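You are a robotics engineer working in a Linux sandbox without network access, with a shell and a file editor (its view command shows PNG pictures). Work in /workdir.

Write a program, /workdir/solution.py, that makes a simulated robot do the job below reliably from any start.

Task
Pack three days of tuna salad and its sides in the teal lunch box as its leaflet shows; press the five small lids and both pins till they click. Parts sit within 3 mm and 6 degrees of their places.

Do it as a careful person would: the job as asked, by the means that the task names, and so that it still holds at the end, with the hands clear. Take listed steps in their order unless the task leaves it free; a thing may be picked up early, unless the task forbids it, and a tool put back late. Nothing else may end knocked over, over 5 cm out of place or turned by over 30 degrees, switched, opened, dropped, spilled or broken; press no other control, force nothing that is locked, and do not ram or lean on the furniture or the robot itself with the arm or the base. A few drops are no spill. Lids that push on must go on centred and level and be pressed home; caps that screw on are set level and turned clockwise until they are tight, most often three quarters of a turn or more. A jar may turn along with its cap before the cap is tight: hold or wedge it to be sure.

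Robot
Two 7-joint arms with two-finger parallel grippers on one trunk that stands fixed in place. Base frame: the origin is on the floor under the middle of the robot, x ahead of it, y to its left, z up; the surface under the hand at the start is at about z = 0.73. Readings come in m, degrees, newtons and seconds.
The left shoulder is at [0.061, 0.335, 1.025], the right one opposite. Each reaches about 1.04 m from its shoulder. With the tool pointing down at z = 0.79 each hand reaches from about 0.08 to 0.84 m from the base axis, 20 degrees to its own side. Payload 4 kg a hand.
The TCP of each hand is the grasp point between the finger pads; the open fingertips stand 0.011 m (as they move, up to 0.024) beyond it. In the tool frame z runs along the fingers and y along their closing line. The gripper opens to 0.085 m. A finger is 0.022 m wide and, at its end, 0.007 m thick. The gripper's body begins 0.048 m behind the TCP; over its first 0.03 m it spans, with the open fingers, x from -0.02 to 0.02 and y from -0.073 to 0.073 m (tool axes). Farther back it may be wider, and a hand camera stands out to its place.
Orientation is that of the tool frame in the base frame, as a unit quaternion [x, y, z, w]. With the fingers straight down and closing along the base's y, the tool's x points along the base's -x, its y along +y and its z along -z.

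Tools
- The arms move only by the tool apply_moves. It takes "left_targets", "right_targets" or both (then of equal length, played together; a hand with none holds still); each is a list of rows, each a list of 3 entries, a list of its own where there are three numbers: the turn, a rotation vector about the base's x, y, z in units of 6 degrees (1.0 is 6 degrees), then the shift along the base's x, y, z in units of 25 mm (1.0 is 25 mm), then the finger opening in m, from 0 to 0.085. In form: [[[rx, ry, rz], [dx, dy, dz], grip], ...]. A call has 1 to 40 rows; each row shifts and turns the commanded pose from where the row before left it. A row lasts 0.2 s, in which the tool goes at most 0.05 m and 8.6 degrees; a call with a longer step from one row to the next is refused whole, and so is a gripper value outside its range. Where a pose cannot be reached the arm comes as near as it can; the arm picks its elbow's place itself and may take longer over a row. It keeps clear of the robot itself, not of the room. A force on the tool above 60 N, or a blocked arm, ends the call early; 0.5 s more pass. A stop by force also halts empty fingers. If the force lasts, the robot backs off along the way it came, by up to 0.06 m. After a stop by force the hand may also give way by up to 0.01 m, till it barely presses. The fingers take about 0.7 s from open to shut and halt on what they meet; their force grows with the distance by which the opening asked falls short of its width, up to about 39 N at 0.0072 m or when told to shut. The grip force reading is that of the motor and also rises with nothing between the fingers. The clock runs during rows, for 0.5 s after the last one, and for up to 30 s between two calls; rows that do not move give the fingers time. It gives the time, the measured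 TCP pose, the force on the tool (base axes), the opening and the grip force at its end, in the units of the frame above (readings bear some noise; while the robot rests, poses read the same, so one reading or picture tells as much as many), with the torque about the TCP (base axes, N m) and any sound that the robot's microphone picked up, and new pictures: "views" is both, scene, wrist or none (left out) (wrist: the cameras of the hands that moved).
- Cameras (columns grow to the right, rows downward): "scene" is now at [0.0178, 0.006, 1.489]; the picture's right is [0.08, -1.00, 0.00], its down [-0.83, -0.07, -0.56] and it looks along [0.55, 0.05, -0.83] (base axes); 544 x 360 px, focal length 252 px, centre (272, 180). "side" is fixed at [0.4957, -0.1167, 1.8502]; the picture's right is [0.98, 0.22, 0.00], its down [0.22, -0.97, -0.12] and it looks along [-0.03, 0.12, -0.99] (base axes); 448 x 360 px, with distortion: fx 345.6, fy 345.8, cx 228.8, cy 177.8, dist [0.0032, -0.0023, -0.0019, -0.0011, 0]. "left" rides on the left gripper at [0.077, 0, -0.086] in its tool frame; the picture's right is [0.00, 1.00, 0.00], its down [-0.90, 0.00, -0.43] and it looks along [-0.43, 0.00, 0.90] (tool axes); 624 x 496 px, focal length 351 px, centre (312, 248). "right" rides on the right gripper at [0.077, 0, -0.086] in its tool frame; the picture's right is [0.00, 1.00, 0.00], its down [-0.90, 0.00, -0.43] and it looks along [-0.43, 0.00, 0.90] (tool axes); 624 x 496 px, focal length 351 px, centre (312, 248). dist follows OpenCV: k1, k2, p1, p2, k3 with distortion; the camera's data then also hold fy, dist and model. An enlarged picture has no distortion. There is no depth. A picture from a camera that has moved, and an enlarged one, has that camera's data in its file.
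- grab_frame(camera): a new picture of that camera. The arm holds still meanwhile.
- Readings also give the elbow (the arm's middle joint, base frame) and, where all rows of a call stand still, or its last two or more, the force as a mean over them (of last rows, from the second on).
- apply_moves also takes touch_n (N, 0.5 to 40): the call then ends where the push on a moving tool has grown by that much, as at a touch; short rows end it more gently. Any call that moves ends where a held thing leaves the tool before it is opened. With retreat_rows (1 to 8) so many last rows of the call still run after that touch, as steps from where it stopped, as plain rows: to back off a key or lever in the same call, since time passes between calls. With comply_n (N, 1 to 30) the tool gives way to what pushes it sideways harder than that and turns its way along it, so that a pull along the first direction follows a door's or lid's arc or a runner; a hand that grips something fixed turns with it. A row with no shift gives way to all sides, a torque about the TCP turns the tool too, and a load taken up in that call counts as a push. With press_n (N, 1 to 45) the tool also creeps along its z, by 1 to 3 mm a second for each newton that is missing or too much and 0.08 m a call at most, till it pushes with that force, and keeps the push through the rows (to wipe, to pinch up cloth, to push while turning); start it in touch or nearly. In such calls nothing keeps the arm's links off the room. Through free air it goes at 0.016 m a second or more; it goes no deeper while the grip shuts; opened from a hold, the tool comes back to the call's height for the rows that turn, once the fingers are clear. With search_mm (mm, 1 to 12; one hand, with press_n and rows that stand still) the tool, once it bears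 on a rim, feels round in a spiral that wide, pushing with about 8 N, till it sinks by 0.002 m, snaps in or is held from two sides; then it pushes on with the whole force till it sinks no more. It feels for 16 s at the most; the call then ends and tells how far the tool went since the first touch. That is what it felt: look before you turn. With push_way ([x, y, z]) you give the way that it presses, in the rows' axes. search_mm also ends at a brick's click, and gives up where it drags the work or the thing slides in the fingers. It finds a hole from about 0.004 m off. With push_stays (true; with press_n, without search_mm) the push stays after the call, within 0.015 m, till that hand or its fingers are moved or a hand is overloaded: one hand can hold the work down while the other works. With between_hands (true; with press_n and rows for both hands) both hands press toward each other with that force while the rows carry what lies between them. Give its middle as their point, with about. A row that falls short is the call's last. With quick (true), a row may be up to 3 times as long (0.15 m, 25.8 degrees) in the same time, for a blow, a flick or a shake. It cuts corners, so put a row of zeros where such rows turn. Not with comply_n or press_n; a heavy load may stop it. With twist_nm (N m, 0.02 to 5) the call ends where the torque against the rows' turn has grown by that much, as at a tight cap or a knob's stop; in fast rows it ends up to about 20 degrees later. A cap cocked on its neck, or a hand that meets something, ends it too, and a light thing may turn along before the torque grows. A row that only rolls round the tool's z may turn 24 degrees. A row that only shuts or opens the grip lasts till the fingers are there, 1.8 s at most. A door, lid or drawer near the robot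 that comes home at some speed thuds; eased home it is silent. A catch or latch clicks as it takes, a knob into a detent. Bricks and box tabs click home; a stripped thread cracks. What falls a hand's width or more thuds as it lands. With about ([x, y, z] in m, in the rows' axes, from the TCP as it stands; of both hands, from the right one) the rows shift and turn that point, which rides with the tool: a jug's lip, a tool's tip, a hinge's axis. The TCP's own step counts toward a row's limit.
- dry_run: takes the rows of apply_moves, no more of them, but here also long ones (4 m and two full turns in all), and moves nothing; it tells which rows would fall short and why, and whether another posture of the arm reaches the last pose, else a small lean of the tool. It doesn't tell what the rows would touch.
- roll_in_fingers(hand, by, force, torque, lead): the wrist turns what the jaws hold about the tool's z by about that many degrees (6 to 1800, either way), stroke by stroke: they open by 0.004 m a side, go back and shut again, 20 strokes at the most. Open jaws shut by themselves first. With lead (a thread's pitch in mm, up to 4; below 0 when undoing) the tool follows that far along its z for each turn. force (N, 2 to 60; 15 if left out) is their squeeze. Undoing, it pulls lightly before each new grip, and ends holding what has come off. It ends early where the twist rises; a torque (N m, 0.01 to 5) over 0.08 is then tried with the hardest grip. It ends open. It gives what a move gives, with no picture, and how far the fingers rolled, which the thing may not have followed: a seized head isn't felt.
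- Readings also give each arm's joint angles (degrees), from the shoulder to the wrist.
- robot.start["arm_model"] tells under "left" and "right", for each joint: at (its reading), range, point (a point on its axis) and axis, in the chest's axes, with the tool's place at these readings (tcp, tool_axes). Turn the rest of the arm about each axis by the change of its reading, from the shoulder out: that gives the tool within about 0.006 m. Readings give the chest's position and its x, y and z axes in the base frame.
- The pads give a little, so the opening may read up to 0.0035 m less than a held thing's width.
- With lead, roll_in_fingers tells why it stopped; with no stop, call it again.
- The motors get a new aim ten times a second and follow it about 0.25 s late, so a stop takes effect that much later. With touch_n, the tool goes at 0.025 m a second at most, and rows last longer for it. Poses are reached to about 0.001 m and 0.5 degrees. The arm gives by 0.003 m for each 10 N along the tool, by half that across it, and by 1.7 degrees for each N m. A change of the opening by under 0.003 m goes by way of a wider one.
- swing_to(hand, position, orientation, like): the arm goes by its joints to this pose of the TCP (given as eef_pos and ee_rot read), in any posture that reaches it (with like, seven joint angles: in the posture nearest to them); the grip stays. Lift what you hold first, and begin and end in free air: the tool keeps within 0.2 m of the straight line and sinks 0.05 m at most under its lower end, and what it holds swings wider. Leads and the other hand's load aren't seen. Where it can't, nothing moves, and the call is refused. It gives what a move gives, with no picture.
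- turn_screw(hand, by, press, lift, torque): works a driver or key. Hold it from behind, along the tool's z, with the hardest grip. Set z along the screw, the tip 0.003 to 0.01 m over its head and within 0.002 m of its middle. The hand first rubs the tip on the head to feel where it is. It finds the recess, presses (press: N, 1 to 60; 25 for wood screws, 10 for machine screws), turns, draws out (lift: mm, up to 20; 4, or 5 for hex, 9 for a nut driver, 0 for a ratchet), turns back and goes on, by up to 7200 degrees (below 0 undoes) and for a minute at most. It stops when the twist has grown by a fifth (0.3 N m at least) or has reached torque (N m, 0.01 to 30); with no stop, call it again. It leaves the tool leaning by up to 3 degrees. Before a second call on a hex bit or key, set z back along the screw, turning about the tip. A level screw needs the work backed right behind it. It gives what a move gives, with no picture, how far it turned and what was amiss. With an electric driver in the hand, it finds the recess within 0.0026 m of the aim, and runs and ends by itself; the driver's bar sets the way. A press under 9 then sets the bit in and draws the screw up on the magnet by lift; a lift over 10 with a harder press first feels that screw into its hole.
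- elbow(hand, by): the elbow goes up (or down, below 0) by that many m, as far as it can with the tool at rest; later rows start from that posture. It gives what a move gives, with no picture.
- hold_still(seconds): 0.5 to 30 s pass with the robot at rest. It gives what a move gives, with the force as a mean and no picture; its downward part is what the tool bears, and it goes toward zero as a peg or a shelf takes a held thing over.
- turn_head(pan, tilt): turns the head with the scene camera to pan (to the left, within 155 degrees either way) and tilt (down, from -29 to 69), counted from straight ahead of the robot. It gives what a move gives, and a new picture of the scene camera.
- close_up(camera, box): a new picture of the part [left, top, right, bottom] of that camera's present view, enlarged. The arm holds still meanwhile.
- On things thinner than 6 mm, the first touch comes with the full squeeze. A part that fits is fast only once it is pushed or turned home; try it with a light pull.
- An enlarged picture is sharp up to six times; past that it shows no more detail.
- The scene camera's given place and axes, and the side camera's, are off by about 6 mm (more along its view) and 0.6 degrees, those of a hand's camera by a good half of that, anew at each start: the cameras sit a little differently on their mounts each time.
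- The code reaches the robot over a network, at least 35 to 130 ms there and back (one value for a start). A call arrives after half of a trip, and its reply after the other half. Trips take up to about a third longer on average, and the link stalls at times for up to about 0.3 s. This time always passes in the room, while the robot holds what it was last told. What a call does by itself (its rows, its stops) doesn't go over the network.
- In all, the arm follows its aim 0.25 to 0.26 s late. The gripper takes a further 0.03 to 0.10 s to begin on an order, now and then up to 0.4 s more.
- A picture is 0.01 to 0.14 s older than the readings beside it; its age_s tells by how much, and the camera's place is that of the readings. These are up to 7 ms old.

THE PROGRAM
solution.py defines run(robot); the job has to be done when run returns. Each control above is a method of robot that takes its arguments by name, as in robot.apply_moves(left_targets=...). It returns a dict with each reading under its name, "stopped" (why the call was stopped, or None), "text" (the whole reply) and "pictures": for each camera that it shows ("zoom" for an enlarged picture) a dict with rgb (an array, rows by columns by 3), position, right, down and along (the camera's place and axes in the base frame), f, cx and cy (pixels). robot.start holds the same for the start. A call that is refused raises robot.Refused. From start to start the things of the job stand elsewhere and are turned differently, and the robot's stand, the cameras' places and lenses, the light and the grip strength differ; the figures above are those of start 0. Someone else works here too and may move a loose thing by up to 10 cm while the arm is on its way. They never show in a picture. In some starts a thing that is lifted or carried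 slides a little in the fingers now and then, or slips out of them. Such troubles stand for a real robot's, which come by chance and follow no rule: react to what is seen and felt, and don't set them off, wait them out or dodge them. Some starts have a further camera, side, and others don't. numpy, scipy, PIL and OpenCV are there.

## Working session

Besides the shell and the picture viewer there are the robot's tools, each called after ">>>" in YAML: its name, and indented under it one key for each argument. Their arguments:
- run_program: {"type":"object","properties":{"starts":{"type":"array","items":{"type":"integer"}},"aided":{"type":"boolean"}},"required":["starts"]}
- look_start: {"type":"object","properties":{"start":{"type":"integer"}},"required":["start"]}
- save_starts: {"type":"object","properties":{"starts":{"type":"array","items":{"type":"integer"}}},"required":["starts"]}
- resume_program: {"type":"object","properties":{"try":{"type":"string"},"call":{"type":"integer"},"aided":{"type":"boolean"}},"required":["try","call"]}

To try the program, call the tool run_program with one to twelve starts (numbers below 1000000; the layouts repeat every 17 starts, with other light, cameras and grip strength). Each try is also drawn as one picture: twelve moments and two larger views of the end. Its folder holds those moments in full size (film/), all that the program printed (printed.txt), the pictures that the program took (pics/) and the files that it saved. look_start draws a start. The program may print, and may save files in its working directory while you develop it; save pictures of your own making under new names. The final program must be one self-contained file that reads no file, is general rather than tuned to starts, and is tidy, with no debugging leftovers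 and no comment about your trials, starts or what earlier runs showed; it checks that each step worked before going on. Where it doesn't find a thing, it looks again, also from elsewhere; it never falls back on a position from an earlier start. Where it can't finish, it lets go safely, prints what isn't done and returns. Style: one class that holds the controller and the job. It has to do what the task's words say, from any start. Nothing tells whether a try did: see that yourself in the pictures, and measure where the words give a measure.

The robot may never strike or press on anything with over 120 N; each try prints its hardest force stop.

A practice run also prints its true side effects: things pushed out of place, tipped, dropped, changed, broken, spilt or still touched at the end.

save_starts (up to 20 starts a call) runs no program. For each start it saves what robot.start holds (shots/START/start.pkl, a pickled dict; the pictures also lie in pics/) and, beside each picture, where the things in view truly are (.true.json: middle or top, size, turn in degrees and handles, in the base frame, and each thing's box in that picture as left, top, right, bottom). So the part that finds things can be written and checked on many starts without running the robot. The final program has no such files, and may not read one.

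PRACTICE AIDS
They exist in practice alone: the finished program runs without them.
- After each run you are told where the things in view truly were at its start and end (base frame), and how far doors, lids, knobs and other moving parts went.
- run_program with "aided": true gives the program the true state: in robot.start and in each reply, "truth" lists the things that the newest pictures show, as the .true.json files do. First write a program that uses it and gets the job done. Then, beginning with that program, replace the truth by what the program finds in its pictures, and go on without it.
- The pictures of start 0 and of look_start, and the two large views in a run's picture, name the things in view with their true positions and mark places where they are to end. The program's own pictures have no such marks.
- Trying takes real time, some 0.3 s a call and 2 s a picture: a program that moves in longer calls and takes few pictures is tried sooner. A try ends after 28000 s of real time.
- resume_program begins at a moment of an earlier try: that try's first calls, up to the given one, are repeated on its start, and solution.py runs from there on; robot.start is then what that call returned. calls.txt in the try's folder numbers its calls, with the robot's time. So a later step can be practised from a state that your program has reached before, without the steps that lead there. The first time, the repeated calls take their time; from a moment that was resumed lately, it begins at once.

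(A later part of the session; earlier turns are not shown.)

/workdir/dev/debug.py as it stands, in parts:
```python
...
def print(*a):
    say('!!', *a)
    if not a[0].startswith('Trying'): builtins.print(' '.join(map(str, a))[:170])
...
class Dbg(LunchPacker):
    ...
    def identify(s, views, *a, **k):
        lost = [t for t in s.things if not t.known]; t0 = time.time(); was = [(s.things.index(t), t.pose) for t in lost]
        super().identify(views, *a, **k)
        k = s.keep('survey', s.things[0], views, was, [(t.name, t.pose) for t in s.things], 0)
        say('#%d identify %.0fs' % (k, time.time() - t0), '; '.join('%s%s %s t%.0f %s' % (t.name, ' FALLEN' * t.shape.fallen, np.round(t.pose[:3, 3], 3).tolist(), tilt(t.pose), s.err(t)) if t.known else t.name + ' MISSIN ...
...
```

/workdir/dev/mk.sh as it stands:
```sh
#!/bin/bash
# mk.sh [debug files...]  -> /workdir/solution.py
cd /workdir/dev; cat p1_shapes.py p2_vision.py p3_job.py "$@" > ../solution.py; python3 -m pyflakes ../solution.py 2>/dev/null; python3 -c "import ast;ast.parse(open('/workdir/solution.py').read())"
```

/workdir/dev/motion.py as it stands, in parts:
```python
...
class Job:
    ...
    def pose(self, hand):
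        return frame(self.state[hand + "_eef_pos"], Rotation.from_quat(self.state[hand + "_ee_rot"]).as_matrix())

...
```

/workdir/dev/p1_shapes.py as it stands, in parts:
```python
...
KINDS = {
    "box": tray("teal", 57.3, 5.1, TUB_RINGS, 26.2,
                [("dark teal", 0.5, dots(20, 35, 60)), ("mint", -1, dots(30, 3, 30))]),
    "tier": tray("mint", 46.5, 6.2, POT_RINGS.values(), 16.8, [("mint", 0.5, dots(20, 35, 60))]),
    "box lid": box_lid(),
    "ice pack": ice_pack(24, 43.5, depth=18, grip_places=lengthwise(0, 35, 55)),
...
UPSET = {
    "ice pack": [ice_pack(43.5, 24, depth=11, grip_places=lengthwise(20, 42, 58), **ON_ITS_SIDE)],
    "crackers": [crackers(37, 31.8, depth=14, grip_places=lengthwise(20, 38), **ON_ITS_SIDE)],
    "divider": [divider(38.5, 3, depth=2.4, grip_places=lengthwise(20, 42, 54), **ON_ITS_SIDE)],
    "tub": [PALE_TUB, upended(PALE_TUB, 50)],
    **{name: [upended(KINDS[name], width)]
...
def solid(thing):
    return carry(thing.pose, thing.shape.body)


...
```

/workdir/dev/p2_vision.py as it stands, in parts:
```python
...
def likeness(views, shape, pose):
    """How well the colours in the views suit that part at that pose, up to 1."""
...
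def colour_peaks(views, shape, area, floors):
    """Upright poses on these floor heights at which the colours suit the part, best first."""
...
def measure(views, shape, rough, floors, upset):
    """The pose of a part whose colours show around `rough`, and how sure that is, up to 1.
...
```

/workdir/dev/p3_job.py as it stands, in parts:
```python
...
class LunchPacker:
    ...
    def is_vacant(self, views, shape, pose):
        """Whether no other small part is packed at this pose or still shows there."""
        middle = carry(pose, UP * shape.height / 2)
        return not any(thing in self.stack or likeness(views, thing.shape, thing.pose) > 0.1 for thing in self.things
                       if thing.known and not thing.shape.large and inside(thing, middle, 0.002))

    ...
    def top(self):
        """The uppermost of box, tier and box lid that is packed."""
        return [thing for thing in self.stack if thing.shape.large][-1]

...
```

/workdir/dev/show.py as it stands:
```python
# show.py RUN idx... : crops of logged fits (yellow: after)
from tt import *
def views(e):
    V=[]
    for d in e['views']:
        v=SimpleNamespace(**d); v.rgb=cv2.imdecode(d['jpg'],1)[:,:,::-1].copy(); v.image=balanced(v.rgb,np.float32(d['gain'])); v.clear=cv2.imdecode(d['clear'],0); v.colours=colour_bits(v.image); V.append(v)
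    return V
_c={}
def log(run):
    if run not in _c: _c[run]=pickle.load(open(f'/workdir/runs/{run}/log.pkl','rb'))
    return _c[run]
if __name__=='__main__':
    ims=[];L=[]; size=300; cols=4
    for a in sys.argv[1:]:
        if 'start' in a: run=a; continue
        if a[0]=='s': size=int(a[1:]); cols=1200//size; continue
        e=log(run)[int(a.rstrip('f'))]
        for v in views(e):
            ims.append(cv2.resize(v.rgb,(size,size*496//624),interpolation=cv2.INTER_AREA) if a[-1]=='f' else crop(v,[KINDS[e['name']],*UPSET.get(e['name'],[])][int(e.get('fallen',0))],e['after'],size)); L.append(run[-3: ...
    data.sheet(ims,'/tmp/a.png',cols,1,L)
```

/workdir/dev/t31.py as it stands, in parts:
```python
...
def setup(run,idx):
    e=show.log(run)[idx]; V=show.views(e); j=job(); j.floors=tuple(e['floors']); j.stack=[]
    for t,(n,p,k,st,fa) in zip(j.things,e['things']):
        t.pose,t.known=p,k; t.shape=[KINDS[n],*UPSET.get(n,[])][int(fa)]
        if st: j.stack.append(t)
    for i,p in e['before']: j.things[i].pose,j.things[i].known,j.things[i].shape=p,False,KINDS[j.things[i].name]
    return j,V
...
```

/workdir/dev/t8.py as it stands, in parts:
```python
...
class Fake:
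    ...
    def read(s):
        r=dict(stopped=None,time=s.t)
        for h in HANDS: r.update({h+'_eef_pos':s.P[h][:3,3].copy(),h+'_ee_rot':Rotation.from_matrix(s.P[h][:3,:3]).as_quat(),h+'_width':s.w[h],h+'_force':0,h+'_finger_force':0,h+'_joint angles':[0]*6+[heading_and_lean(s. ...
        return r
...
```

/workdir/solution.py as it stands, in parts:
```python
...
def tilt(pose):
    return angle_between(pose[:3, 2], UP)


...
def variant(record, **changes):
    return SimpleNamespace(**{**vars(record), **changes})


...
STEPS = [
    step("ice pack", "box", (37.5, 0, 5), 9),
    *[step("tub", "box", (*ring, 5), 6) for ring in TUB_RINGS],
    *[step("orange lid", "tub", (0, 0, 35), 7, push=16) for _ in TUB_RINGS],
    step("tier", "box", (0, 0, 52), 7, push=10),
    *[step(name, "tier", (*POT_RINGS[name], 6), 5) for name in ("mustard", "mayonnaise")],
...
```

```bash
cd /workdir/dev; export OMP_NUM_THREADS=1; cat > t36.py <<'E'
from t31 import *
j,V=setup(sys.argv[1],int(sys.argv[2])); lost=[t for t in j.things if not t.known]
j.identify(V,0.28)
for t in lost: print(t.name,t.known,t.shape.fallen,t.pose[:3,3].round(3),tilt(t.pose).round())
E
python3 t36.py 026_start36 7
cat > nopush.py <<'E'
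STEPS[:] = [STEPS[i] for i in (1, 4, 7, 8, 10, 17, 18, 19)]
class NoPush(Dbg):
    def lower(s, t, goal, step):
        if not t.shape.clicks: return super().lower(t, goal, step)
        super().lower(t, goal, variant(step, push=0)); return True
JOB = NoPush
E
./mk.sh debug.py nopush.py; python3 - <<'E'
exec(open('/workdir/solution.py').read()); builtins.print([s.name for s in STEPS])
E
```

```text
ice pack False False [0.509 0.142 0.742] 0.0
['tub', 'orange lid', 'tier', 'mustard', 'red lid', 'box lid', 'pin', 'pin']
```

```bash
cd /workdir/dev; export OMP_NUM_THREADS=1; cat >> t36.py <<'E'
w=lost[0]; floors=tuple(np.arange(j.floors[0], solid(j.top())[:,2].max()+0.007,0.012))
for form in (KINDS[w.name],*UPSET.get(w.name,[])):
    for rough in islice(colour_peaks(V,form,(w.pose[:3,3],0.28),set(floors)),3):
        pose,sure=measure(V,form,rough,floors,True)
        print(rough[:3,3].round(3),j.is_vacant(V,form,rough),pose[:3,3].round(3),round(tilt(pose)),round(float(sure),2),round(likeness(V,form,pose),2))
print([(t.name,round(likeness(V,t.shape,t.pose),2)) for t in j.things if t.known])
E
python3 t36.py 026_start36 7
```

```text
ice pack False False [0.509 0.142 0.742] 0.0
[0.509 0.254 0.73 ] False [0.526 0.253 0.739] 44 0.56 0.67
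[0.517 0.346 0.802] True [0.514 0.342 0.776] 5 0.21 0.2
[0.537 0.246 0.73 ] True [0.526 0.249 0.732] 9 0.17 0.18
[0.513 0.258 0.742] True [0.51  0.254 0.743] 3 0.74 0.92
[0.509 0.166 0.73 ] True [0.509 0.17  0.738] 4 0.22 0.32
[0.517 0.346 0.742] True [0.512 0.344 0.741] 4 0.23 0.39
[('box', np.float64(0.55)), ('tier', np.float64(0.76)), ('box lid', np.float64(0.67)), ('crackers', np.float64(0.16)), ('divider', np.float64(0.86)), ('divider', np.float64(0.88)), ('pin', np.float64(0.92)), ('pin', np.float64(0.0)), ('orange lid', np.float64(0.0)), ('orange lid', np.float64(0.33)), ('orange lid', np.float64(0.0)), ('red lid', np.float64(0.0)), ('red lid', np.float64(0.0)), ('tub', np.float64(0.0)), ('tub', np.float64(0.0)), ('tub', np.float64(0.79)), ('onion', np.float64(0.0)), ('celery', np.float64(0.0)), ('mayonnaise', np.float64(0.0)), ('mustard', np.float64(0.83))]
```

```bash
cd /workdir/dev; export OMP_NUM_THREADS=1; sed -i 's/likeness(views, thing.shape, thing.pose) > 0.1 for/likeness(views, thing.shape, thing.pose) > 0.2 for/' p3_job.py; python3 t36.py 026_start36 7 | head -1; ./mk.sh debug.py nopush.py
```

```text
ice pack True True [0.511 0.254 0.742] 0.0
```

>>> run_program:
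  starts: [36,35]

```text
start 36: the program ran to its end; ended at 345 s after 162 calls; force stops 0; side effects: none; picture: runs/027_start36/film.png
truly, at the start (base frame, m): teal lunch box middle [0.602, 0.095, 0.771], turned -90.0 degrees; ice pack middle [0.488, 0.12, 0.764], turned -90.0 degrees; tuna salad tub middle [0.628, -0.087, 0.762], turned -102.0 degrees; tuna salad tub middle [0.652, -0.178, 0.762], turned -90.0 degrees; tuna salad tub middle [0.652, -0.266, 0.762], turned -90.0 degrees; green upper tier middle [0.633, 0.434, 0.765], turned 91.0 degrees; tier divider middle [0.39, 0.125, 0.765], turned 0.0 degrees; tier divider middle [0.43, 0.125, 0.765], turned 0.0 degrees; mayonnaise pot middle [0.593, -0.378, 0.747], turned 56.0 degrees; mustard pot middle [0.473, -0.094, 0.759], turned -116.0 degrees; diced celery pot middle [0.491, -0.364, 0.747], turned 172.0 degrees; diced onion pot middle [0.729, -0.324, 0.747], turned 87.0 degrees; cracker stack middle [0.461, 0.24, 0.761], turned -70.0 degrees; lunch box lid middle [0.454, 0.428, 0.758], turned -96.0 degrees; salad tub lid middle [0.732, -0.241, 0.742], turned -111.0 degrees; salad tub lid middle [0.56, -0.178, 0.747], turned -90.0 degrees
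truly, at the end (base frame, m): teal lunch box middle [0.602, 0.096, 0.771], turned -90.0 degrees; ice pack middle [0.488, 0.12, 0.764], turned -90.0 degrees; tuna salad tub middle [0.577, 0.158, 0.767], turned -12.0 degrees; tuna salad tub middle [0.652, -0.178, 0.762], turned -90.0 degrees; tuna salad tub middle [0.652, -0.266, 0.762], turned -90.0 degrees; green upper tier middle [0.602, 0.096, 0.817], turned 90.0 degrees; tier divider middle [0.39, 0.125, 0.765], turned 0.0 degrees; tier divider middle [0.43, 0.125, 0.765], turned 0.0 degrees; mayonnaise pot middle [0.593, -0.378, 0.747], turned 56.0 degrees; mustard pot middle [0.57, 0.162, 0.817], turned 46.0 degrees; diced celery pot middle [0.491, -0.364, 0.747], turned 172.0 degrees; diced onion pot middle [0.729, -0.324, 0.747], turned 87.0 degrees; cracker stack middle [0.461, 0.24, 0.761], turned -70.0 degrees; lunch box lid middle [0.602, 0.097, 0.851], turned -90.0 degrees; salad tub lid middle [0.732, -0.241, 0.742], turned -111.0 degrees; salad tub lid middle [0.577, 0.158, 0.787], turned -36.0 degrees
The lunch box is packed and pinned shut.

start 35: the program ran to its end; ended at 366 s after 160 calls; force stops 0; side effects: none; picture: runs/027_start35/film.png
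truly, at the start (base frame, m): teal lunch box middle [0.552, 0.195, 0.771], turned -90.0 degrees; ice pack middle [0.438, 0.22, 0.764], turned -90.0 degrees; tuna salad tub middle [0.536, -0.271, 0.75], turned 12.0 degrees; tuna salad tub middle [0.686, -0.066, 0.756], turned 2.0 degrees; tuna salad tub middle [0.507, -0.158, 0.762], turned -83.0 degrees; green upper tier middle [0.574, 0.47, 0.765], turned -90.0 degrees; tier divider middle [0.34, 0.225, 0.765], turned 0.0 degrees; tier divider middle [0.38, 0.225, 0.765], turned 0.0 degrees; mayonnaise pot middle [0.431, -0.133, 0.759], turned 138.0 degrees; mustard pot middle [0.317, -0.231, 0.747], turned -8.0 degrees; diced celery pot middle [0.682, -0.155, 0.747], turned -60.0 degrees; diced onion pot middle [0.42, -0.049, 0.759], turned 140.0 degrees; cracker stack middle [0.382, 0.095, 0.761], turned -90.0 degrees; lunch box lid middle [0.402, 0.47, 0.758], turned -90.0 degrees; salad tub lid middle [0.419, -0.292, 0.735], turned 90.0 degrees; salad tub lid middle [0.573, 0.002, 0.747], turned 102.0 degrees
truly, at the end (base frame, m): teal lunch box middle [0.552, 0.195, 0.771], turned -90.0 degrees; ice pack middle [0.438, 0.22, 0.764], turned -90.0 degrees; tuna salad tub middle [0.536, -0.271, 0.75], turned 12.0 degrees; tuna salad tub middle [0.529, 0.257, 0.767], turned 108.0 degrees; tuna salad tub middle [0.507, -0.158, 0.762], turned -83.0 degrees; green upper tier middle [0.553, 0.196, 0.817], turned -90.0 degrees; tier divider middle [0.34, 0.225, 0.765], turned 0.0 degrees; tier divider middle [0.38, 0.225, 0.765], turned 0.0 degrees; mayonnaise pot middle [0.431, -0.133, 0.759], turned 138.0 degrees; mustard pot middle [0.522, 0.262, 0.817], turned -179.0 degrees; diced celery pot middle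 [0.682, -0.155, 0.747], turned -60.0 degrees; diced onion pot middle [0.42, -0.049, 0.759], turned 140.0 degrees; cracker stack middle [0.382, 0.095, 0.761], turned -90.0 degrees; lunch box lid middle [0.552, 0.196, 0.851], turned -90.0 degrees; salad tub lid middle [0.419, -0.292, 0.735], turned 90.0 degrees; salad tub lid middle [0.529, 0.257, 0.787], turned -104.0 degrees
The lunch box is packed and pinned shut.
```

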